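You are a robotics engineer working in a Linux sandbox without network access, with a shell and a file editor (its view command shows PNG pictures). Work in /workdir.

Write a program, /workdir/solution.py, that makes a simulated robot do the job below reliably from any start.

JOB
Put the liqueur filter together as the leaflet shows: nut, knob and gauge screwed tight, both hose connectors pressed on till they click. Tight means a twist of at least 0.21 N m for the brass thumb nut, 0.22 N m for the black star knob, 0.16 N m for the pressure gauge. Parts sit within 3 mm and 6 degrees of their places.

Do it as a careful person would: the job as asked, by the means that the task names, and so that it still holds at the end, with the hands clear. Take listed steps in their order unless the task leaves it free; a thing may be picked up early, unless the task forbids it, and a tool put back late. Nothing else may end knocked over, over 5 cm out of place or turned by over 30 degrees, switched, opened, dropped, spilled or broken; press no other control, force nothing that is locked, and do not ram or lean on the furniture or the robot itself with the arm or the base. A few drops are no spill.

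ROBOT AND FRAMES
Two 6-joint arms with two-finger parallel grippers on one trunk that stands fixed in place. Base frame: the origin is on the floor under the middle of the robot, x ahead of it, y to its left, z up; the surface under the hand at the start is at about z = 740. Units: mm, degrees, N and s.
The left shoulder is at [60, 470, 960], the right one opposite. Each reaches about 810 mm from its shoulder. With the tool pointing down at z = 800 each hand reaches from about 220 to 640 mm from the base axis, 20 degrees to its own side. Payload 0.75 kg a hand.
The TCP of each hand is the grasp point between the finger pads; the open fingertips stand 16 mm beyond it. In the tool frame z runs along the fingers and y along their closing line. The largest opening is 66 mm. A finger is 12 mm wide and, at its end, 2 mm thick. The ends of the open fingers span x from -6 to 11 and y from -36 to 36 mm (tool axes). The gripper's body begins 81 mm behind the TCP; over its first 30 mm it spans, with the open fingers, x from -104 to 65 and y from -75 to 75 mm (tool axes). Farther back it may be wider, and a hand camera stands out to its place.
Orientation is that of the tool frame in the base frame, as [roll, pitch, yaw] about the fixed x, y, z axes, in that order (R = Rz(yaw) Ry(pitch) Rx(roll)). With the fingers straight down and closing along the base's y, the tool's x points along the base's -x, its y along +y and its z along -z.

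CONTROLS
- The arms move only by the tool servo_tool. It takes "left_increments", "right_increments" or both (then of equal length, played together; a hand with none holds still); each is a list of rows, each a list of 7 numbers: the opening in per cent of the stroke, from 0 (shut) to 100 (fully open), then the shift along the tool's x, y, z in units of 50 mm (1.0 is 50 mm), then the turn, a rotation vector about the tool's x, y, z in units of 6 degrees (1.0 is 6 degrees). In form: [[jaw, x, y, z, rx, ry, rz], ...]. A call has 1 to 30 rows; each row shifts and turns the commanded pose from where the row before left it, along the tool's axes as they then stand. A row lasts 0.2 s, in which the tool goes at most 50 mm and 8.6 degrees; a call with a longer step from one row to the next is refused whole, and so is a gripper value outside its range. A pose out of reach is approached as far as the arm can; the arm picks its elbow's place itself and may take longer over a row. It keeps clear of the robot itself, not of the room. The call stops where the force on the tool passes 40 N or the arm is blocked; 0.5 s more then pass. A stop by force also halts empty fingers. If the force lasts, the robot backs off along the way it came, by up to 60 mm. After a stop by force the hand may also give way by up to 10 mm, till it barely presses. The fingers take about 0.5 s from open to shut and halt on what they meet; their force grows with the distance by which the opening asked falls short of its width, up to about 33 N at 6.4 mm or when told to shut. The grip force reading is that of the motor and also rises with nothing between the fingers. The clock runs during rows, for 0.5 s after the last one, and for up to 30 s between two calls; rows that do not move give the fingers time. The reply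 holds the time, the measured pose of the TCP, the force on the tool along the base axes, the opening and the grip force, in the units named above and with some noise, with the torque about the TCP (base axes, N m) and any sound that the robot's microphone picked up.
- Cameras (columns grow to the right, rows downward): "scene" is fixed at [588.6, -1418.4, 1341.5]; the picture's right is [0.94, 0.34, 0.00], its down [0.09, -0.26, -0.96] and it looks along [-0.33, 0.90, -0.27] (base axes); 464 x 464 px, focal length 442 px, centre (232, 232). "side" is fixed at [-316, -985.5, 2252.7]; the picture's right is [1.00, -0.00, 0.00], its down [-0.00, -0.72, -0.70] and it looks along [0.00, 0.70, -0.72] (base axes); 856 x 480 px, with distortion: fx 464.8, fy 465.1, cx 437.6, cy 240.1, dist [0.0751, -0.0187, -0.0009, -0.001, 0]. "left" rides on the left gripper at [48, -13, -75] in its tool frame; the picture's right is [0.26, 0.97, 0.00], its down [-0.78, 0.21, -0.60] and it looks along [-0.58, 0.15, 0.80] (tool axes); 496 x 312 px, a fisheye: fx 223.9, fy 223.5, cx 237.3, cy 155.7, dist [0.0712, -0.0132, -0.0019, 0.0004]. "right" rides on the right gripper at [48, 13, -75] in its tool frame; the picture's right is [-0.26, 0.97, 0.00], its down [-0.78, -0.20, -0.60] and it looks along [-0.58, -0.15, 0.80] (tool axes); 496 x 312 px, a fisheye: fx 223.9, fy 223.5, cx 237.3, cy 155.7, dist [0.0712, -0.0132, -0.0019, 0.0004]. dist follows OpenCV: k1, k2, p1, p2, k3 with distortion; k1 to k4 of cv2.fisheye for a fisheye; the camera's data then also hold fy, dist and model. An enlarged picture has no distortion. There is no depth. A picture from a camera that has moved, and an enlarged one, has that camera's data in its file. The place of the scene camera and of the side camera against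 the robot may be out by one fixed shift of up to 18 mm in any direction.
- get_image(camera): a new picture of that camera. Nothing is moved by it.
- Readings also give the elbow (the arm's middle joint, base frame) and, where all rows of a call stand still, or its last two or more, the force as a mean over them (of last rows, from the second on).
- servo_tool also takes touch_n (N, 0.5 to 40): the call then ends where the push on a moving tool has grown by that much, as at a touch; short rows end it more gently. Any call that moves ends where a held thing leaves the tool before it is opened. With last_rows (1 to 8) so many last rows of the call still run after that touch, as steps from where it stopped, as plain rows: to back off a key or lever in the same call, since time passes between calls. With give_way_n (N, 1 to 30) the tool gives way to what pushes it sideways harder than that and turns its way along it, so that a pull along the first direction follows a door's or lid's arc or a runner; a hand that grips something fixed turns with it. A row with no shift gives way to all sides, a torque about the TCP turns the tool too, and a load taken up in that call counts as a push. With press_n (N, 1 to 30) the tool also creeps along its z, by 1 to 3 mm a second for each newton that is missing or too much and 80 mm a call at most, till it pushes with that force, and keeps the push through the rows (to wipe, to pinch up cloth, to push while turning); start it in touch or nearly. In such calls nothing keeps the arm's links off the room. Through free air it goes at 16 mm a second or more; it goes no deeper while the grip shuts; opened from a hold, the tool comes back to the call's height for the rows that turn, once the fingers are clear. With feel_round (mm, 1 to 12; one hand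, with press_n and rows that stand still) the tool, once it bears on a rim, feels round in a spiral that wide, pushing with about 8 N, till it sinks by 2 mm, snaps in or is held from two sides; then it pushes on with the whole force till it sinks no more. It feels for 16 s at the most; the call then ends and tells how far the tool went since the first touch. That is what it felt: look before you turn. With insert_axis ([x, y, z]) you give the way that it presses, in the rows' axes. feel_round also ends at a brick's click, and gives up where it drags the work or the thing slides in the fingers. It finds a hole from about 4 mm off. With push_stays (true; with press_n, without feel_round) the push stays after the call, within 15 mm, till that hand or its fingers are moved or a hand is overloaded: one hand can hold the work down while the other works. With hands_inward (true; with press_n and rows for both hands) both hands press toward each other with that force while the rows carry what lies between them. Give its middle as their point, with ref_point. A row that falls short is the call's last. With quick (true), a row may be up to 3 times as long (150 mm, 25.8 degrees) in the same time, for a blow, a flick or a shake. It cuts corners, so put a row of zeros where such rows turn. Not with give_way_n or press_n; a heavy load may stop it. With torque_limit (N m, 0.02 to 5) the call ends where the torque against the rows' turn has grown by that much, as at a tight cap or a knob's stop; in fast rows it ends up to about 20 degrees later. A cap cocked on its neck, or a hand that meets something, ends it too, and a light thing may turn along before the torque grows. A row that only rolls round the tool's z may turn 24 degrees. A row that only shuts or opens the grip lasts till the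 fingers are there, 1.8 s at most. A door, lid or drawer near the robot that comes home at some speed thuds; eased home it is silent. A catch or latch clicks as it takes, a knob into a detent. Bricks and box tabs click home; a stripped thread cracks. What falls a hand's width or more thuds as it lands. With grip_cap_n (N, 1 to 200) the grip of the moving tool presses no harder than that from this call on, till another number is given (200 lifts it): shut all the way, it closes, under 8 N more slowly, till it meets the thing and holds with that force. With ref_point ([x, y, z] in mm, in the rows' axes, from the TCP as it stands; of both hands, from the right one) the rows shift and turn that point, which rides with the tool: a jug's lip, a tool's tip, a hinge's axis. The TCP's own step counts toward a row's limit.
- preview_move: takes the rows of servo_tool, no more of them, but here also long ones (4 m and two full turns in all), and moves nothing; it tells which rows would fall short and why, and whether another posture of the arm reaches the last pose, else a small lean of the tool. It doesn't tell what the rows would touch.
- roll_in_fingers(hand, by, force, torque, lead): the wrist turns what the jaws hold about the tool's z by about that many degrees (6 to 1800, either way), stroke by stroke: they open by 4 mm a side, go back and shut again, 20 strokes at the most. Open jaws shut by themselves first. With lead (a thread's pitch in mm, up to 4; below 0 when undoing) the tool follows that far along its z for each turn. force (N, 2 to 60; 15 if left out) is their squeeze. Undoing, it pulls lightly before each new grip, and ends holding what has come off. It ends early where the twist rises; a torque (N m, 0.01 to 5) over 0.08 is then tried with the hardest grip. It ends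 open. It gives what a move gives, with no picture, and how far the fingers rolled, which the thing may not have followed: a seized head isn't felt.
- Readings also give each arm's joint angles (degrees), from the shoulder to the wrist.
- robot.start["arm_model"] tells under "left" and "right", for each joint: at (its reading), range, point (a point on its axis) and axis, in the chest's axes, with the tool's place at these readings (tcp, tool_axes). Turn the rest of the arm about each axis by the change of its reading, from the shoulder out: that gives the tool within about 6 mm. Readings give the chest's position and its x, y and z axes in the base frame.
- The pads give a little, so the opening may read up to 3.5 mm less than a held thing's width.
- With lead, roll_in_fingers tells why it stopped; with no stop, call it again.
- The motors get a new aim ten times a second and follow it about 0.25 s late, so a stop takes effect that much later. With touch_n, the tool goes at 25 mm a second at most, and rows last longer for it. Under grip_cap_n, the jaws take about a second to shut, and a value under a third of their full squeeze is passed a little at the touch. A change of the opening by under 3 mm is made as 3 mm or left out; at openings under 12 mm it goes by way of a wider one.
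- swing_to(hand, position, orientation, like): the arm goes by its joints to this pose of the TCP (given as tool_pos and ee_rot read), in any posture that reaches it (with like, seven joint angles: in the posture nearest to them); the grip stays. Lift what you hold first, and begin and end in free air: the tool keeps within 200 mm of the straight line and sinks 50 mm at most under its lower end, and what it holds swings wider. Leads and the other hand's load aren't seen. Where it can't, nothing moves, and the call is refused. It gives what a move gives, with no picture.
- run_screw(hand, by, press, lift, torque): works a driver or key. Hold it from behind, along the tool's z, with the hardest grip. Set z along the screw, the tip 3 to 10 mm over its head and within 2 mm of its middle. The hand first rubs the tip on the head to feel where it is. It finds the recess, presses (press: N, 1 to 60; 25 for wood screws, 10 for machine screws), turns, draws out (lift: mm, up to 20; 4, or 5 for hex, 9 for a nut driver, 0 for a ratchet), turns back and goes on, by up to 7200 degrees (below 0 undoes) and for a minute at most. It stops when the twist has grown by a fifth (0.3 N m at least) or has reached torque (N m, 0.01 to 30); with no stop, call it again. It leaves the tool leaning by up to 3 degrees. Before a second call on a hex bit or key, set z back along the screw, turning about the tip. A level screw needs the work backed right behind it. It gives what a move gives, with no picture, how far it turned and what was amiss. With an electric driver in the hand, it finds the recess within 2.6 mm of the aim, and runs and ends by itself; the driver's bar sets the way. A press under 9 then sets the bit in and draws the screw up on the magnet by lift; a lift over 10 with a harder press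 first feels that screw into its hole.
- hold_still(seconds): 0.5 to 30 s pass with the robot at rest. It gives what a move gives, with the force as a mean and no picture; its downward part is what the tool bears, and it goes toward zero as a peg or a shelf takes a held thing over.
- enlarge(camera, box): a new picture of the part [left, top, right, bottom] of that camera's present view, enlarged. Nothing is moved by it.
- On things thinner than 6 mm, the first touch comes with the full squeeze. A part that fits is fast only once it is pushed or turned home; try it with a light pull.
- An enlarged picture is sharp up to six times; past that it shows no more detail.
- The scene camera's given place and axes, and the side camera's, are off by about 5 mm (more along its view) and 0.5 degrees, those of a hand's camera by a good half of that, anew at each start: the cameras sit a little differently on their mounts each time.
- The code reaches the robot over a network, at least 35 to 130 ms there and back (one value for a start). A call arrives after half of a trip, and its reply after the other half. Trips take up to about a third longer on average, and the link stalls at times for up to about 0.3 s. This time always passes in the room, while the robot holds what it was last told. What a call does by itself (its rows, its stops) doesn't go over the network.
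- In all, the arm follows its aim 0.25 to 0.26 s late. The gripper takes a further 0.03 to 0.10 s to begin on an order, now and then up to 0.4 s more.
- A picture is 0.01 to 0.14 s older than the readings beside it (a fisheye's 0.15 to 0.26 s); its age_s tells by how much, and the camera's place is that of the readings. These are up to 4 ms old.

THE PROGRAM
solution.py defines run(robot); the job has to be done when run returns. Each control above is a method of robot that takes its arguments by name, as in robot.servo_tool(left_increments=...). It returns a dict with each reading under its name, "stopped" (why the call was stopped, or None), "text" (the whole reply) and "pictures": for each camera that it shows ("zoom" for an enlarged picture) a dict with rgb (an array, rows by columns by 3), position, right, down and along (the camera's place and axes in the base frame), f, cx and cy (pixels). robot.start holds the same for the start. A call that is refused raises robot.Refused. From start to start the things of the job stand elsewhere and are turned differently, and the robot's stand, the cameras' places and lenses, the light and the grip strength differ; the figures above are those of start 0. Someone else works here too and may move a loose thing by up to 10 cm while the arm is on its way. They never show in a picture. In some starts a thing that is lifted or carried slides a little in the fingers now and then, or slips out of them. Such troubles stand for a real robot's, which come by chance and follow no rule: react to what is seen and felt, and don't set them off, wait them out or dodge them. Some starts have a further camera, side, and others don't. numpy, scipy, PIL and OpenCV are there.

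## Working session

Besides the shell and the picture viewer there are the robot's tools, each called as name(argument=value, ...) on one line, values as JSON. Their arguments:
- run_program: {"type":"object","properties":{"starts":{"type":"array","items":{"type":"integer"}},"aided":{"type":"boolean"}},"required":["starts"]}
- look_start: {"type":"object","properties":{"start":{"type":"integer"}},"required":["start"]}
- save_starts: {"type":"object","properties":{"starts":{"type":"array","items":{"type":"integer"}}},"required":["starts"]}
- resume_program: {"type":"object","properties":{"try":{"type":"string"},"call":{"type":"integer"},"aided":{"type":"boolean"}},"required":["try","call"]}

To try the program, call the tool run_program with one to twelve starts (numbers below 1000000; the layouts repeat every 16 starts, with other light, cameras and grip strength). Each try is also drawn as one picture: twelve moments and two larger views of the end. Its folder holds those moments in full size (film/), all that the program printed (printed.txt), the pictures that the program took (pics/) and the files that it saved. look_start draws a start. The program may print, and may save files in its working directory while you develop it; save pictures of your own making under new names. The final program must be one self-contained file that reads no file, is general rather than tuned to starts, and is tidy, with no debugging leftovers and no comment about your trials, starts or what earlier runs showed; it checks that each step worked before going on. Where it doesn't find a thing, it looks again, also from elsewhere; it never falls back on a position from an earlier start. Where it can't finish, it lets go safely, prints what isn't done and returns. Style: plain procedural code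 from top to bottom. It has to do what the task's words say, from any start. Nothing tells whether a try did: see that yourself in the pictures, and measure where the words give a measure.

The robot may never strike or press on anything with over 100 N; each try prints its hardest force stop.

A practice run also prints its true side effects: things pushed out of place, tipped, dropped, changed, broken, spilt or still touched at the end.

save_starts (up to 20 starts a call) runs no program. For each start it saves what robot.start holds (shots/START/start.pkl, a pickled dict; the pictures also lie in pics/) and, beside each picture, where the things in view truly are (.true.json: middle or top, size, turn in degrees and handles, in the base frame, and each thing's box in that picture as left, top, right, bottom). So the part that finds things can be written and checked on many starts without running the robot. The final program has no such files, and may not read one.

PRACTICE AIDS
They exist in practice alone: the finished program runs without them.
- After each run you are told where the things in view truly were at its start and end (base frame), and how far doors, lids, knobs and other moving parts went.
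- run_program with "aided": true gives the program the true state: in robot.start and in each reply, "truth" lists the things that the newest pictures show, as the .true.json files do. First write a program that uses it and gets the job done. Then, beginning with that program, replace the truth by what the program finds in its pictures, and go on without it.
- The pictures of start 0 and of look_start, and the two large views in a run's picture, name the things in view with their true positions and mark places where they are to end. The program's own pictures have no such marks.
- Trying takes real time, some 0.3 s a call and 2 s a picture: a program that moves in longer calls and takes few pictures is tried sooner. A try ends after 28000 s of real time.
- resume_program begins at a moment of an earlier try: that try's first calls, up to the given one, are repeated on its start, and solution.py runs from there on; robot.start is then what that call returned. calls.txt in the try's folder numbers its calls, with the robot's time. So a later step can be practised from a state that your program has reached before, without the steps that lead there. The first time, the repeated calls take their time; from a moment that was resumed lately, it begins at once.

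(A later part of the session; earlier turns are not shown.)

```bash
cd /workdir; ls; ls dev dev/src; wc -l dev/src/*; cat runs/025_start32/log.txt | cut -c1-220 | head -150
```

```text
__pycache__
dev
pics
runs
shots
solution.py
start0
dev:
__pycache__
a1.py
a10.py
a11.py
a2.py
a3.py
a4.py
a5.py
a6.py
a7.py
a8.py
a9.py
b1.py
b2.py
b3.py
b4.py
b5.py
b6.py
b7.py
b8.py
build.py
c1.py
c10.py
c11.py
c12.py
c2.py
c3.py
c4.py
c5.py
c6.py
c7.py
c8.py
c9.py
cam0.py
d1.py
d2.py
d3.py
d4.py
devhooks.py
dims.py
e1.py
e2.py
e3.py
e4.py
errs.pkl
ex.py
fit0.py
g.pkl
kin0.py
lib.py
m_left.png
m_right.png
mk.sh
mont.py
off.py
plot.py
seats.pkl
src
sub.py
summ.py
sv
t_a.py
t_cal.py
t_common.py
t_e1.py
t_e2.py
t_e3.py
t_e4.py
t_e5.py
t_e6.py
t_f.py
t_fric.py
t_g.py
t_h.py
t_i.py
t_sv.py
v.png
va.png
vb.png
views.pkl
views2.pkl
world.py

dev/src:
s1_core.py
s2_motion.py
s3_vision.py
s4_base.py
s5_parts.py
s6_plan.py
s7_find.py
s8_carry.py
s9_fit.py
  224 dev/src/s1_core.py
  124 dev/src/s2_motion.py
  223 dev/src/s3_vision.py
  200 dev/src/s4_base.py
   74 dev/src/s5_parts.py
  301 dev/src/s6_plan.py
  281 dev/src/s7_find.py
  210 dev/src/s8_carry.py
  105 dev/src/s9_fit.py
 1742 total
SURVEY 97.2 [('coral', (329.0, 452.0, 749.0)), ('sky', (451.0, 527.0, 745.0)), ('brown', (486.0, 299.0, 754.0)), ('sky', (508.0, 369.0, 754.0)), ('yellow', (565.0, 369.0, 754.0)), ('sky', (614.0, 261.0, 753.0)), ('white'
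STATE sv call 89
PLAN red hose connector right lean 65.0 z14.0 open 29 cost 17.9 stop None
  90 125s l travel<park<take_turn r4 T[-226.9  349.7  267.8] F[-0. -1. -1.] Tz-0.02 w65.9  
  91 130s r travel<close_in<take r18 T[  29.3 -236.3   89. ] F[-3. -3.  1.] Tz-0.01 w29.0  
LOOK red hose connector m0.00 s0.01 GONE
  93 131s r glide<close_in<take r3 T[  30.4 -241.6   86.7] F[ 5.  5. -1.] Tz0.10 w29.0  
  94 133s r travel<look_down_on<find_again r7 T[  11.8 -286.5  265.4] F[3. 3. 1.] Tz-0.01 w29.0  
  96 137s r travel<look_down_on<find_again r17 T[ -50.7 -214.6  269.7] F[-3. -4. -1.] Tz-0.02 w29.0  
PLAN red hose connector right lean 55.0 z11.0 open 42 cost 7.9 stop None
  98 141s r travel<close_in<take r14 T[ 118.4 -255.8   80.8] F[1. 0. 1.] Tz-0.08 w42.0  
LOOK red hose connector m0.60 s0.80 moved[ 0.2 -0.6 -0.7] err[ 7.1  2.7 -0.8] tilt 92.9/90 true on base [  97.8 -226.5   20. ]
  100 143s r glide<close_in<take r6 T[ 102.6 -232.8   41.6] F[1. 0. 1.] Tz0.03 w42.0  
LOOK red hose connector m0.55 s0.81 moved[ 0.3 -0.1 -0. ] err[ 7.5  2.5 -0.8] tilt 93.2/90 true on base [  97.8 -226.5   20. ]
  102 145s r glide<close_in<take r6 T[  98.3 -225.2   27.9] F[-3. -2.  1.] Tz0.03 w42.0  
  103 146s r set_jaw<take<fetch r4 T[  98.  -225.2   27.9] F[-4. -2.  2.] Tz0.03 w20.6  
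  104 148s r glide<take<fetch r7 P[  85.  -208.6   28.5] F[ 4.  2. -2.] Tz-0.04 w20.6  
  105 150s r glide<rise<take r6 P[  82.2 -209.4   67.4] F[ 1.  1. -2.] Tz-0.05 w20.6  
HAND True m0.39 s0.73 G[-7.1 -0.2  5.6] ax[-0.79  0.   -0.61] err[ 6.8  3.2 -0.8] tilt 90.6/90 true on base [  93.1 -228.3   67. ]
  109 158s r travel<hover<fetch r33 P[-16.8 -60.   60.8] F[-4. -4.  1.] Tz-0.00 w20.6  
BASE (array([448.7, 114. , 740.8]), np.float64(-9.9), array([ 0., -0.])) ([442.0, 110.0, 819.0], -10.0)
  111 160s r travel<hover<fetch r4 P[-71.  -26.1  58.2] F[0. 1. 0.] Tz0.00 w20.6  
HAND True m0.30 s0.75 G[-7.2 -0.2  5.8] ax[-0.79  0.01 -0.62] err[ 7.   4.6 -0.3] tilt 0.6/1 true on base [-71.4 -26.8  81. ]
  113 161s r glide<thread_on<put_on r4 P[-61.9 -30.5  49.3] F[-4. -4.  1.] Tz-0.02 w20.6  
  114 163s r glide<line_up<thread_on r4 P[-65.4 -27.9  40.5] F[-3. -4.  1.] Tz0.02 w20.6  
  115 166s r creep<thread_on<put_on r11 P[-65.9 -27.1  36.1] F[-0.  1.  0.] Tz-0.06 w20.6 row 11 (right hand): the force on the tool change 
  116 183s r feel_for_hole<thread_on<put_on r3 P[-66.2 -26.9  29.5] F[-1. -1.  8.] Tz-0.05 w20.6  {'the right tool went since the first touch': [-0.1, -0.3, -5.1]}
  117 186s r bear<relax<feel_for_hole r9 P[-66.3 -26.7  29.5] F[ 2.  4. -7.] Tz-0.10 w20.6  
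  118 188s r bear<relax<feel_for_hole r7 P[-66.2 -26.7  29.5] F[-3. -2.  9.] Tz0.03 w20.6  
  119 190s r bear<relax<feel_for_hole r10 P[-66.2 -26.8  29.6] F[ 5.  3. -9.] Tz-0.04 w20.6  
  120 193s r bear<relax<feel_for_hole r11 P[-66.2 -26.6  29.5] F[-5. -1.  8.] Tz0.06 w20.6  
TRUE red hose connector [-65.2 -27.7  29.5] tilt 0 yaw -140.0 base [442.0, 110.0, 819.0] -10.0
H 28.631604089949974
  122 194s r set_jaw<let_go<deliver r3 T[-54.3 -37.4  46.9] F[-2.  1.  3.] Tz0.07 w31.7  
  123 196s r glide<rise<let_go r4 T[-43.6 -45.1  72.7] F[ 3.  4. -2.] Tz-0.01 w31.5  
TRUE red hose connector [-65.2 -27.7  29.5] tilt 1 yaw -140.0 base [442.0, 110.0, 819.0] -10.0
REGRIP left 0
  125 201s r travel<park<take_turn r21 T[ -57.8 -628.5  274.6] F[ 1. -0.  1.] Tz-0.00 w31.5  
  126 204s l travel<reach_round r16 T[-67.8 -30.1 124.4] F[-2.  3.  0.] Tz0.04 w26.0  
BASE (array([448.3, 113.7, 740.5]), np.float64(-10.2), array([0., 0.])) ([442.0, 110.0, 819.0], -10.0)
  128 206s l glide<reach_round r5 T[-63.9 -30.2  94.3] F[ 0. -1.  1.] Tz-0.05 w26.0  
SEEN [-66.21 -28.19  30.22] 0.4371165855615598
  130 208s l glide r6 T[-64.3 -28.1  71.1] F[ 0. -1.  1.] Tz0.03 w26.0  
  131 210s l set_jaw r4 T[-64.2 -28.1  70.9] F[-0.  0.  6.] Tz0.01 w9.2  
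TRUE red hose connector [-65.2 -27.7  29.5] tilt 1 yaw -140.0 base [442.0, 110.0, 819.0] -10.0
  133 211s l bear r4 T[-64.3 -28.   70.9] F[0. 0. 7.] Tz0.01 w9.2  
[-0.03 -0.12 -0.01] None ['stopped', 'text', 't', 'truth', 'pictures']
TRUE red hose connector [-65.2 -27.7  29.5] tilt 1 yaw -140.0 base [442.0, 110.0, 819.0] -10.0
  135 212s l bear r4 T[-64.3 -28.   70.9] F[-2. -0.  6.] Tz-0.04 w9.2  
[-0.14  0.04  0.04] None ['stopped', 'text', 't', 'truth', 'pictures']
TRUE red hose connector [-65.2 -27.7  29.5] tilt 1 yaw -140.0 base [442.0, 110.0, 819.0] -10.0
  137 214s l bear r6 T[-64.3 -27.9  71. ] F[ 0.  1. 13.] Tz0.04 w9.2  
[ 0.01 -0.08 -0.04] None ['stopped', 'text', 't', 'truth', 'pictures']
TRUE red hose connector [-65.2 -27.7  29.5] tilt 1 yaw -140.0 base [442.0, 110.0, 819.0] -10.0
  139 216s l bear r5 T[-64.3 -28.1  70.8] F[-1. -1. 17.] Tz-0.02 w9.2  
[-0.05 -0.01  0.02] None ['stopped', 'text', 't', 'truth', 'pictures']
TRUE red hose connector [-65.2 -27.7  29.5] tilt 1 yaw -140.0 base [442.0, 110.0, 819.0] -10.0
  141 218s l bear r5 T[-64.4 -28.1  70.7] F[ 1.  1. 20.] Tz0.06 w9.2  
[ 0.14 -0.01 -0.06] None ['stopped', 'text', 't', 'truth', 'pictures']
TRUE red hose connector [-65.2 -27.7  29.5] tilt 1 yaw -140.0 base [442.0, 110.0, 819.0] -10.0
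  143 220s l bear r6 T[-64.8 -28.2  67. ] F[ 1. -3. 19.] Tz-0.03 w9.2  {'heard': 'snap'}
[-0.05  0.06  0.03] None ['stopped', 'text', 't', 'heard', 'truth', 'pictures']
TRUE red hose connector [-66.2 -27.9  26.5] tilt 0 yaw -141.0 base [442.0, 110.0, 819.0] -10.0
  145 221s l bear r6 T[-64.7 -28.3  66.9] F[ 0.  1. 26.] Tz-0.01 w9.2  
[ 0.07 -0.06  0.01] None ['stopped', 'text', 't', 'truth', 'pictures']
TRUE red hose connector [-65.2 -27.7  26.5] tilt 0 yaw -141.0 base [442.0, 110.0, 819.0] -10.0
  147 223s l bear r5 T[-64.5 -28.2  66.8] F[-2.  1. 28.] Tz0.00 w9.0  
[0.   0.01 0.  ] None ['stopped', 'text', 't', 'truth', 'pictures']
TRUE red hose connector [-65.2 -27.7  26.5] tilt 0 yaw -141.0 base [442.0, 110.0, 819.0] -10.0
  149 225s l bear r5 T[-64.6 -28.2  66.9] F[ 2. -1. 30.] Tz0.02 w9.0  
[ 0.   -0.08 -0.02] None ['stopped', 'text', 't', 'truth', 'pictures']
TRUE red hose connector [-65.2 -27.7  26.5] tilt 0 yaw -141.0 base [442.0, 110.0, 819.0] -10.0
  151 228s l bear<relax r12 T[-64.8 -28.3  66.9] F[1. 1. 1.] Tz0.11 w9.2  
TRUE red hose connector [-65.2 -27.7  26.5] tilt 0 yaw -141.0 base [442.0, 110.0, 819.0] -10.0
  153 229s l set_jaw r3 T[-65.3 -29.1  66.7] F[-0.  1.  1.] Tz0.03 w20.4  
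  154 231s l glide r6 T[-67.1 -28.7 113.5] F[-0.  1. -1.] Tz0.02 w20.4  
TRUE red hose connector [-65.2 -27.7  26.5] tilt 0 yaw -141.0 base [442.0, 110.0, 819.0] -10.0
PLAN blue hose connector right lean 55.0 z11.0 open 42 cost 9.3 stop None
  156 234s l travel<park<take_turn r13 T[-229.5  350.4  270.5] F[1. 0. 0.] Tz-0.01 w20.4  
  158 243s r travel<close_in<take r36 T[ 130.9 -235.2   63. ] F[-2. -2.  1.] Tz0.00 w41.6  
LOOK blue hose connector m0.63 s0.74 moved[-1.   0.2 -1.5] err[ 7.2  3.2 -1.6] tilt 95.2/90 true on base [ 153.7 -209.5   20. ]
  160 244s r glide<close_in<take r5 T[ 149.  -214.5   41.5] F[-2. -2.  2.] Tz-0.04 w41.6  
LOOK blue hose connector m0.45 s0.62 moved[ 0.7  0.2 -0.2] err[ 8.   3.4 -1.8] tilt 96.6/90 true on base [ 153.7 -209.5   20. ]
  162 246s r glide<close_in<take r6 T[ 156.4 -208.3   27.9] F[-2. -2.  2.] Tz0.00 w41.6  
  163 248s r settle<close_in<take r3 T[ 157.8 -207.9   27.3] F[-2. -2.  2.] Tz-0.03 w41.6  
  164 249s r set_jaw<take<fetch r4 T[ 158.5 -207.5   27.3] F[-2. -2.  2.] Tz-0.06 w20.8  
  165 251s r glide<take<fetch r7 P[ 175.5 -196.6   30. ] F[ 2.  2. -3.] Tz-0.01 w20.8  
  166 253s r glide<rise<take r6 P[ 175.1 -195.5   71.3] F[ 2.  2. -2.] Tz0.01 w20.8  
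HAND True m0.35 s0.65 G[-8.2 -0.1  4.5] ax[-0.74  0.01 -0.67] err[ 6.2  3.3 -2. ] tilt 89.7/90 true on base [ 155.3 -207.2   71. ]
  170 262s r travel<hover<fetch r35 P[-78.1 -52.5  78.7] F[-1. -4.  1.] Tz0.03 w20.4  
BASE (array([448.3, 113.2, 740.5]), np.float64(-10.2), array([0., 0.])) ([442.0, 110.0, 819.0], -10.0)
  172 264s r travel<hover<fetch r9 P[ 72.5 -31.6  64.4] F[-3. -5.  1.] Tz0.05 w20.4  
HAND True m0.28 s0.66 G[-8.7 -0.3  4.1] ax[-0.67  0.01 -0.74] err[ 7.1  3.9 -0.5] tilt 5.9/2 true on base [ 71.8 -33.   88. ]
  174 266s r glide<thread_on<put_on r4 P[ 65.7 -26.1  49. ] F[-4. -6.  1.] Tz-0.03 w20.4  
  175 267s r glide<line_up<thread_on r4 P[ 65.2 -27.   41.4] F[0. 1. 1.] Tz-0.00 w20.4  
  176 268s r settle<line_up<thread_on r2 P[ 65.2 -26.7  41.5] F[-0.  1.  0.] Tz-0.04 w20.4  
  177 269s r settle<line_up<thread_on r2 P[ 66.  -28.8  38.7] F[-2. -3.  0.] Tz-0.06 w20.4  
  178 270s r settle<line_up<thread_on r2 P[ 66.4 -29.1  38.5] F[-3. -6.  2.] Tz0.02 w20.4  
  179 271s r settle<line_up<thread_on r2 P[ 66.2 -27.6  39.4] F[-0. -1.  1.] Tz-0.03 w20.4  
  180 273s r creep<thread_on<put_on r11 P[ 68.1 -27.1  36. ] F[-2. -4.  1.] Tz-0.03 w20.4 row 9 (right hand): the force on the tool changed 
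  181 275s r feel_for_hole<thread_on<put_on r3 P[ 68.7 -26.9  32.7] F[ -7. -10.   5.] Tz0.03 w20.4 row 3 (right hand): the force on the tool passed  {'the right tool went since the first touch': [0.3, -0.6, -3.3], 'stops
TRUE blue hose connector [ 67.8 -27.6  33.5] tilt 4 yaw -157.0 base [442.0, 110.0, 819.0] -10.0
H 32.31648044921974
  183 277s r set_jaw<let_go<deliver r3 T[ 61.1 -31.5  53.5] F[-1. -2.  0.] Tz0.00 w31.5  {'stops so far': '1, the hardest at 40 N'}
  184 278s r glide<rise<let_go r6 T[ 61.1 -32.3  87.9] F[ 1.  2. -2.] Tz-0.05 w31.5  {'stops so far': '1, the hardest at 40 N'}
TRUE blue hose connector [ 67.8 -27.6  34.5] tilt 3 yaw -157.0 base [442.0, 110.0, 819.0] -10.0
REGRIP left 10
  186 284s r travel<park<take_turn r22 T[ -51.1 -630.4  272.2] F[1. 0. 1.] Tz0.04 w31.5  {'stops so far': '1, the hardest at 40 N'}
  187 288s l travel<reach_round r19 T[ 55.8 -37.  129.6] F[-5.  5. -0.] Tz0.05 w26.2  {'stops so far': '1, the hardest at 40 N'}
BASE (array([448.4, 114.3, 739.9]), np.float64(-10.1), array([0.01, 0.  ])) ([442.0, 110.0, 819.0], -10.0)
  189 290s l glide<reach_round r5 T[ 62.4 -29.6  96.3] F[ 0. -0.  1.] Tz0.01 w26.2  {'stops so far': '1, the hardest at 40 N'}
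SEEN [ 66.25 -27.88  33.07] 3.3873807622701566
  191 292s l glide r6 T[ 66.3 -28.9  74. ] F[ 1. -1.  1.] Tz-0.02 w26.2  {'stops so far': '1, the hardest at 40 N'}
  192 292s l settle r2 T[ 67.1 -27.4  72.3] F[ 0. -2.  1.] Tz0.03 w26.2  {'stops so far': '1, the hardest at 40 N'}
  193 294s l set_jaw r4 T[ 66.6 -27.5  71.8] F[-3.  1.  2.] Tz-0.02 w9.4  {'stops so far': '1, the hardest at 40 N'}
TRUE blue hose connector [ 67.8 -27.6  33.5] tilt 3 yaw -159.0 base [442.0, 110.0, 819.0] -10.0
  195 296s l bear r6 T[ 66.7 -27.2  72. ] F[1. 0. 6.] Tz-0.03 w9.4  {'stops so far': '1, the hardest at 40 N'}
[ 0.01 -0.17  0.03] None ['stopped', 'text', 't', 'stops so far', 'truth', 'pictures']
TRUE blue hose connector [ 67.8 -27.6  33.5] tilt 3 yaw -160.0 base [442.0, 110.0, 819.0] -10.0
  197 298s l bear r5 T[ 66.8 -27.7  70. ] F[-2.  1.  7.] Tz-0.01 w9.4  {'stops so far': '1, the hardest at 40 N'}
[-0.13 -0.07 -0.01] None ['stopped', 'text', 't', 'stops so far', 'truth', 'pictures']
TRUE blue hose connector [ 67.8 -27.6  31.5] tilt 3 yaw -160.0 base [442.0, 110.0, 819.0] -10.0
  199 299s l bear r6 T[ 66.6 -27.5  69.2] F[ 6. -4. 13.] Tz-0.02 w9.4  {'stops so far': '1, the hardest at 40 N'}
[ 0.   -0.15  0.01] None ['stopped', 'text', 't', 'stops so far', 'truth', 'pictures']
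TRUE blue hose connector [ 66.8 -27.8  30.5] tilt 3 yaw -160.0 base [442.0, 110.0, 819.0] -10.0
  201 301s l bear r5 T[ 67.1 -28.   68.1] F[-4.  2. 16.] Tz-0.00 w9.4  {'stops so far': '1, the hardest at 40 N'}
[0.09 0.1  0.02] None ['stopped', 'text', 't', 'stops so far', 'truth', 'pictures']
TRUE blue hose connector [ 67.8 -27.6  30.5] tilt 3 yaw -160.0 base [442.0, 110.0, 819.0] -10.0
  203 303s l bear r7 T[ 66.6 -27.7  67.6] F[ 3. -2. 18.] Tz-0.02 w9.4  {'stops so far': '1, the hardest at 40 N'}
[-0.05 -0.28  0.  ] None ['stopped', 'text', 't', 'stops so far', 'truth', 'pictures']
TRUE blue hose connector [ 66.8 -27.8  29.5] tilt 3 yaw -160.0 base [442.0, 110.0, 819.0] -10.0
  205 305s l bear r6 T[ 66.3 -28.1  64. ] F[ 1. -3. 26.] Tz-0.00 w9.4  {'heard': 'snap', 'stops so far': '1, the hardest at 40 N'}
[ 0.12 -0.05  0.02] None ['stopped', 'text', 't', 'heard', 'stops so far', 'truth', 'pictures']
TRUE blue hose connector [ 66.8 -27.8  26.5] tilt 2 yaw -160.0 base [442.0, 110.0, 819.0] -10.0
  207 307s l bear r6 T[ 66.1 -28.3  64.1] F[-3.  4. 25.] Tz-0.03 w9.4  {'stops so far': '1, the hardest at 40 N'}
[ 0.   -0.15  0.02] None ['stopped', 'text', 't', 'stops so far', 'truth', 'pictures']
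TRUE blue hose connector [ 66.8 -27.8  26.5] tilt 1 yaw -160.0 base [442.0, 110.0, 819.0] -10.0
  209 309s l bear r6 T[ 65.6 -28.2  63.5] F[ 1. -3. 26.] Tz-0.07 w9.4  {'stops so far': '1, the hardest at 40 N'}
[-0.01 -0.08  0.07] None ['stopped', 'text', 't', 'stops so far', 'truth', 'pictures']
TRUE blue hose connector [ 65.9 -28.   26.5] tilt 0 yaw -160.0 base [442.0, 110.0, 819.0] -10.0
  211 310s l bear r5 T[ 65.6 -28.3  63.6] F[ 0.  1. 26.] Tz0.03 w9.4  {'stops so far': '1, the hardest at 40 N'}
[ 0.   -0.11 -0.03] None ['stopped', 'text', 't', 'stops so far', 'truth', 'pictures']
TRUE blue hose connector [ 66.8 -27.8  26.5] tilt 0 yaw -160.0 base [442.0, 110.0, 819.0] -10.0
  213 314s l bear<relax r14 T[ 65.5 -28.6  63.5] F[-3.  1.  4.] Tz0.04 w9.4  {'stops so far': '1, the hardest at 40 N'}
  214 316s l bear<relax r6 T[ 65.5 -28.5  63.5] F[ 3. -0.  1.] Tz0.01 w9.4  {'stops so far': '1, the hardest at 40 N'}
TRUE blue hose connector [ 66.8 -27.8  26.5] tilt 0 yaw -160.0 base [442.0, 110.0, 819.0] -10.0
  216 317s l set_jaw r3 T[ 62.  -31.9  62.3] F[ 3. -2.  1.] Tz-0.01 w19.5  {'stops so far': '1, the hardest at 40 N'}
  217 319s l glide r6 T[ 54.7 -31.4 113.3] F[ 0. -0. -2.] Tz-0.02 w19.5  {'stops so far': '1, the hardest at 40 N'}
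TRUE blue hose connector [ 66.8 -27.8  26.5] tilt 0 yaw -160.0 base [442.0, 110.0, 819.0] -10.0
PLAN pressure gauge left lean 30.0 z23.0 open 60 cost 2.4 stop None
```

```bash
cd /workdir; cat dev/src/s1_core.py dev/src/s2_motion.py
```

```text
"""Puts the liqueur filter together: ring, discs and pads, nut, bell, knob, gauge, hose connectors."""
from types import SimpleNamespace as Bag

import cv2
import numpy as np
from scipy.spatial.transform import Rotation

HANDS = ("left", "right")
UP = np.array([0.0, 0.0, 1.0])
STROKE = 66.0
UPPER_ARM, ELBOW_BEND, FOREARM, HAND_LENGTH = 305.94, 11.31, 300.0, 199.8
JOINT_LOW = np.array([-170.0, -100.0, 23.0, -135.0, 14.0, -170.0])
JOINT_HIGH = np.array([170.0, 67.0, 170.0, 135.0, 122.0, 170.0])
FRICTION = np.array([0.27, 0.65, 0.38, 0.12, 0.1, 0.3])
STIFFNESS = np.array([0.9, 4.0, 3.5, 0.22, 0.7, 0.23])

# Sections (x from, x to, y from, y to, z) through a finger, y counted outward from its pad.
FINGER = [[(-3.5, 7.5, 0, 2, 16), (-27, 30, 0, 20, -47)], [(-27, 30, 0, 20, -47), (-20, 22, 0, 22, -81)]]

TABLE = 740.0
PLATE, BOSS, SHOULDER, ROD_TOP = 24.0, 32.0, 117.0, 158.0
NIPPLE = {"red": (-66.0, -28.0), "blue": (66.0, -28.0)}
STUD = (65.9, 31.9)
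STEEL = np.array([0.99, 0.99, 1.02])

S = Bag()


class Trouble(Exception):
    """A step did not work."""


# ---------------------------------------------------------------- geometry

def length(v):
    return np.linalg.norm(v, axis=-1)


def unit(v):
    v = np.asarray(v, float)
    return v / (length(v)[..., None] + 1e-12)


def from_rotvec(degrees):
    return cv2.Rodrigues(np.radians(np.asarray(degrees, float)))[0]


def to_rotvec(R):
    return Rotation.from_matrix(R).as_rotvec(degrees=True)


def plane_turn(degrees, i, j):
    c, s = np.cos(np.radians(degrees)), np.sin(np.radians(degrees))
    R = np.zeros(np.shape(c) + (3, 3))
    R[..., i, i], R[..., j, j], R[..., i, j], R[..., j, i], R[..., 3 - i - j, 3 - i - j] = c, c, -s, s, 1
    return R


def about_y(degrees):
    return plane_turn(degrees, 2, 0)


def about_z(degrees):
    return plane_turn(degrees, 0, 1)


def angle(a, b):
    return np.degrees(np.arctan2(length(np.cross(a, b)), np.dot(a, b)))


def bearing(v):
    return np.degrees(np.arctan2(v[..., 1], v[..., 0]))


def wrap(degrees):
    return (degrees + 180.0) % 360.0 - 180.0


def swing(a, b):
    """The shortest rotation that takes direction a to direction b."""
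    axis = np.cross(a, b)
    if length(axis) < 1e-9:
        axis = np.cross(a, [0.3, 0.5, 0.8])
    return from_rotvec(unit(axis) * angle(a, b))


def pose(R, p):
    T = np.zeros(np.broadcast_shapes(np.shape(R)[:-2], np.shape(p)[:-1]) + (4, 4))
    T[..., :3, :3], T[..., :3, 3], T[..., 3, 3] = R, p, 1
    return T


def upright(p):
    return pose(np.eye(3), p)


def inverse(T):
    R = T[..., :3, :3].swapaxes(-1, -2)
    return pose(R, -(R @ T[..., :3, 3:])[..., 0])


def carry(T, points):
    points = np.asarray(points, float)
    return points @ T[..., :3, :3].swapaxes(-1, -2) + (T[..., None, :3, 3] if T.ndim > 2 and points.ndim > 1 else T[..., :3, 3])


def shifted(T, by):
    return pose(T[..., :3, :3], T[..., :3, 3] + by)


def backed(T, by):
    """A tool pose drawn back along the fingers."""
    return shifted(T, -by * T[..., :3, 2])


def turned(T, R, centre):
    return pose(R @ T[:3, :3], centre + R @ (T[:3, 3] - centre))


def between(A, B, share):
    R = A[:3, :3] @ from_rotvec(share * to_rotvec(A[:3, :3].T @ B[:3, :3]))
    return pose(R, A[:3, 3] + share * (B[:3, 3] - A[:3, 3]))


def gap(A, B):
    """Distance and angle between two poses."""
    return length(A[:3, 3] - B[:3, 3]), np.degrees(np.arccos(np.clip(((A[:3, :3] * B[:3, :3]).sum() - 1) / 2, -1, 1)))


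def pointing(heading, lean):
    """Tool axes with the camera behind the fingers, which lean towards the heading."""
    return about_z(heading) @ about_y(180.0 - lean)


def circle(radius, z, count):
    a = np.linspace(0, 2 * np.pi, int(count), endpoint=False)
    return np.c_[radius * np.cos(a), radius * np.sin(a), 0 * a + z]


# ---------------------------------------------------------------- the arms

def forward(arm, q):
    R = about_z(-arm.side * q[..., 0]) @ about_y(q[..., 1])
    p = arm.shoulder + R @ [60.0, 0.0, 300.0]
    R = R @ about_y(q[..., 2])
    p = p + FOREARM * R[..., 2]
    R = R @ about_z(-arm.side * q[..., 3]) @ about_y(q[..., 4]) @ about_z(-arm.side * q[..., 5])
    return pose(R, p + HAND_LENGTH * R[..., 2])


def backward(arm, T):
    """Joint angles for a tool pose; a wrist out of reach gives an elbow angle below its limit."""
    d = T[..., :3, 3] - HAND_LENGTH * T[..., :3, 2] - arm.shoulder
    far = length(d)
    slope = np.degrees(np.arctan2(length(d[..., :2]), d[..., 2]))
    upper, fore = (np.degrees(np.arccos(np.clip((a * a + far * far - b * b) / (2 * a * far), -1, 1)))
                   for a, b in ((UPPER_ARM, FOREARM), (FOREARM, UPPER_ARM)))
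    q2 = slope - upper - ELBOW_BEND
    q3 = slope + fore - q2 - np.maximum(0.0, far - UPPER_ARM - FOREARM)
    M = (about_z(bearing(d)) @ about_y(slope + fore)).swapaxes(-1, -2) @ T[..., :3, :3]
    return np.stack([-arm.side * bearing(d), q2, q3, -arm.side * bearing(M[..., 2]),
                     np.degrees(np.arccos(np.clip(M[..., 2, 2], -1, 1))), -arm.side * bearing(M[..., 2, :] * [-1, 1, 0])], -1)


def joints_for(arm, T):
    """What the joints read when the tool truly is at T."""
    q = backward(arm, T) - arm.fix[:6]
    q[..., 5] = wrap(q[..., 5])
    return q


def slack(q):
    """Degrees left to the nearest joint limit."""
    return np.minimum(q - JOINT_LOW, JOINT_HIGH - q).min(-1)


def strain(q):
    """How awkward a posture is: without end beyond the joints' limits."""
    near = np.stack([(42 - q[..., 2]) / 12, (30 - q[..., 4]) / 10, (q[..., 4] - 108) / 10, (abs(q[..., 3]) - 30) / 70,
                     (abs(q[..., 5]) - 60) / 150, (abs(q[..., 5]) - 155) / 10], -1)
    return np.where(slack(q) > 0, (np.maximum(near, 0) ** 2).sum(-1), np.inf)


def read_pose(reply, name):
    return pose(Rotation.from_euler("xyz", reply[name + "_ee_rot"], degrees=True).as_matrix(), reply[name + "_tool_pos"])


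def take_readings(reply):
    S.reply = reply
    for arm in S.arms:
        arm.read = read_pose(reply, arm.name)
        arm.q = backward(arm, arm.read)
        arm.width = reply[arm.name + "_width"]
        arm.squeeze = reply[arm.name + "_gripper_force"]
        arm.force = np.array(reply.get(arm.name + "_mean force") or reply[arm.name + "_force"])
        arm.torque = np.array(reply[arm.name + "_wrist_torque"])


def other(arm):
    return S.arms[arm is S.arms[0]]


def tool(arm):
    return forward(arm, arm.q + arm.fix[:6])


def camera_pose(picture):
    u, _, vt = np.linalg.svd(np.array([picture["right"], picture["down"], picture["along"]]).T)
    return pose(u @ vt, picture["position"])


def begin(robot):
    S.robot, S.arms, S.stack, S.bell_on, S.base, S.boards, S.parts = robot, [], 0.0, False, None, [], list_parts()
    S.back = np.full(GRID.shape[1], 610.0)
    for name, side in zip(HANDS, (1, -1)):
        shoulder = np.add(robot.start["chest position"], robot.start["arm_model"][name]["point"][1])
        S.arms.append(Bag(name=name, side=side, shoulder=shoulder, fix=np.zeros(12), seat=np.zeros(3), seat_doubt=3.0,
                          jaw=STROKE, held=None, bias=np.zeros(6), drag=np.zeros(6), tint=np.ones(3, np.float32)))
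    take_readings(robot.start)
    for arm in S.arms:
        arm.aim = arm.read.copy()
        arm.mount = inverse(arm.read) @ camera_pose(robot.start["pictures"][arm.name])
        arm.lens = lens_of(robot.start["pictures"][arm.name])
        arm.open_view = develop(arm, robot.start["pictures"][arm.name])
# ---------------------------------------------------------------- moving

def forget_lead(arm):
    arm.aim, arm.bias, arm.drag = arm.read.copy(), np.zeros(6), np.zeros(6)


def send(arm, aims, **options):
    """Plays aims (poses as the motors read them), one to a row. Tells why it stopped early, if it did."""
    for first in range(0, len(aims), 30):
        rows = []
        for T in aims[first:first + 30]:
            step = inverse(arm.aim) @ T
            rows.append([float(v) for v in (100 * arm.jaw / STROKE, *(step[:3, 3] / 50), *(to_rotvec(step[:3, :3]) / 6))])
            arm.aim = T
        take_readings(S.robot.servo_tool(**{arm.name + "_increments": rows}, **options))
        if S.reply["stopped"]:
            forget_lead(arm)
            if arm.held and "left the tool" in S.reply["stopped"]:
                raise Trouble("it slipped out of the fingers")
            return S.reply["stopped"]
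    return None


def in_rows(start, aims, pace):
    """Cuts a chain of aims into rows of at most pace millimetres, and a turn to match."""
    rows = []
    for T in aims:
        far, wide = gap(start, T)
        count = int(max(far / pace, wide / min(8.0, 1.5 + pace / 3))) + 1
        rows += [between(start, T, (k + 1) / count) for k in range(count)]
        start = T
    return rows


def follow(arm, joints, pace=40.0, rest=2, free=True, **options):
    """Goes through a chain of joint readings. Each joint is led by as much as its friction holds it back."""
    start = last = arm.q
    aims, run = [], np.zeros(6)
    for q in joints:
        run = np.where((q - last) * run < 0, 0, run) + q - last
        arm.drag = np.clip(arm.drag + (q - last) / 0.06, -1, 1)
        aims.append(forward(arm, q + arm.bias + FRICTION * arm.drag))
        last = q
    stopped = send(arm, in_rows(arm.aim, aims, pace) + aims[-1:] * rest, **options)
    if free and not stopped:
        lead = backward(arm, arm.aim) - arm.q
        slid = (abs(run) > 0.3) & ((abs(arm.q - start) > 0.15) | (abs(run) > 3))
        arm.drag = np.where(slid, np.sign(run), np.clip((lead - arm.bias) / FRICTION, -1, 1))
        arm.bias = np.clip(lead - FRICTION * arm.drag, -4, 4)
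    return stopped


def straight(arm, start, goal, pace):
    return [joints_for(arm, T) for T in in_rows(start, [goal], 0.9 * pace)]


def glide(arm, goal, pace=25.0, **options):
    """A straight move of the tool to a true pose."""
    joints = straight(arm, tool(arm), goal, pace)
    if min(min((q - JOINT_LOW).min(), (JOINT_HIGH - q).min()) for q in joints[len(joints) // 2:]) < -3:
        raise Trouble("a pose is out of reach")
    return follow(arm, joints, pace, **options)


def wrist_step(arm, point, miss, axis):
    """Turns of the two easy-going wrist joints that shift a point of the hand by about miss, as seen along an axis."""
    q = arm.q + arm.fix[:6]
    here = carry(forward(arm, q), point)
    across = np.eye(3) - 0.9 * np.outer(axis, axis)
    J = across @ np.array([carry(forward(arm, q + 0.1 * np.eye(6)[j]), point) - here for j in (3, 4)]).T / 0.1
    return np.linalg.solve(J.T @ J + 0.2 * np.eye(2), J.T @ across @ miss)


def settle(arm, goal, within=0.6, point=(0, 0, 10), high=2.0, axis=None):
    """Brings a point of the hand to its goal: by the whole arm while far off, then across an axis by the wrist alone."""
    axis = goal[:3, 2] if axis is None else axis
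    for k in range(7):
        miss = carry(goal, point) - carry(tool(arm), point)
        along, across = abs(miss @ axis), length(np.cross(miss, axis))
        if k < 3 and (along > high or across > 3.0 or gap(goal, tool(arm))[1] > 1.8):
            follow(arm, [joints_for(arm, goal)], rest=2)
        elif across > within:
            q = backward(arm, arm.aim)
            q[3:5] += 0.85 * wrist_step(arm, point, miss, axis)
            send(arm, [forward(arm, q)] * 2)
        else:
            return


def as_read(arm, direction):
    """The direction in which the aim has to go for the tool truly to go the given way."""
    return unit(forward(arm, joints_for(arm, shifted(tool(arm), direction)))[:3, 3] - arm.read[:3, 3])


def creep(arm, by, pace=1.5, **options):
    """A short, plain shift of the aim, which disturbs the hand's line least."""
    way, count = as_read(arm, unit(by)) * length(by), int(length(by) / pace) + 1
    return send(arm, [shifted(arm.aim, way * (k + 1) / count) for k in range(count)], **options)


def bear(arm, down, share=0.75):
    """One step towards a plain downward push of that many newtons, without any shove or twist."""
    J = np.array([twist_between(arm.read, forward(arm, arm.q + 0.01 * joint)) / 0.01 for joint in np.eye(6)])
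    excess = np.r_[arm.torque, np.degrees(arm.force - down * UP) / 1000]
    aim = forward(arm, backward(arm, arm.aim) + share * np.clip(J @ excess / STIFFNESS, -5, 5))
    return send(arm, in_rows(arm.aim, [aim], 5) + [aim] * 3)


def relax(arm):
    for _ in range(4):
        if length(arm.force) > 4 or length(arm.torque) > 0.2:
            bear(arm, 0.0, 0.9)
    forget_lead(arm)


def feel_for_hole(arm):
    axis = [float(v) for v in arm.aim[:3, :3].T @ as_read(arm, -UP)]
    if not send(arm, [arm.aim] * 3, press_n=8, feel_round=5, insert_axis=axis):
        relax(arm)


def set_jaw(arm, width, rows=3, **options):
    arm.jaw = float(np.clip(width, 0.0, STROKE))
    return send(arm, [arm.aim] * rows, **options)
```

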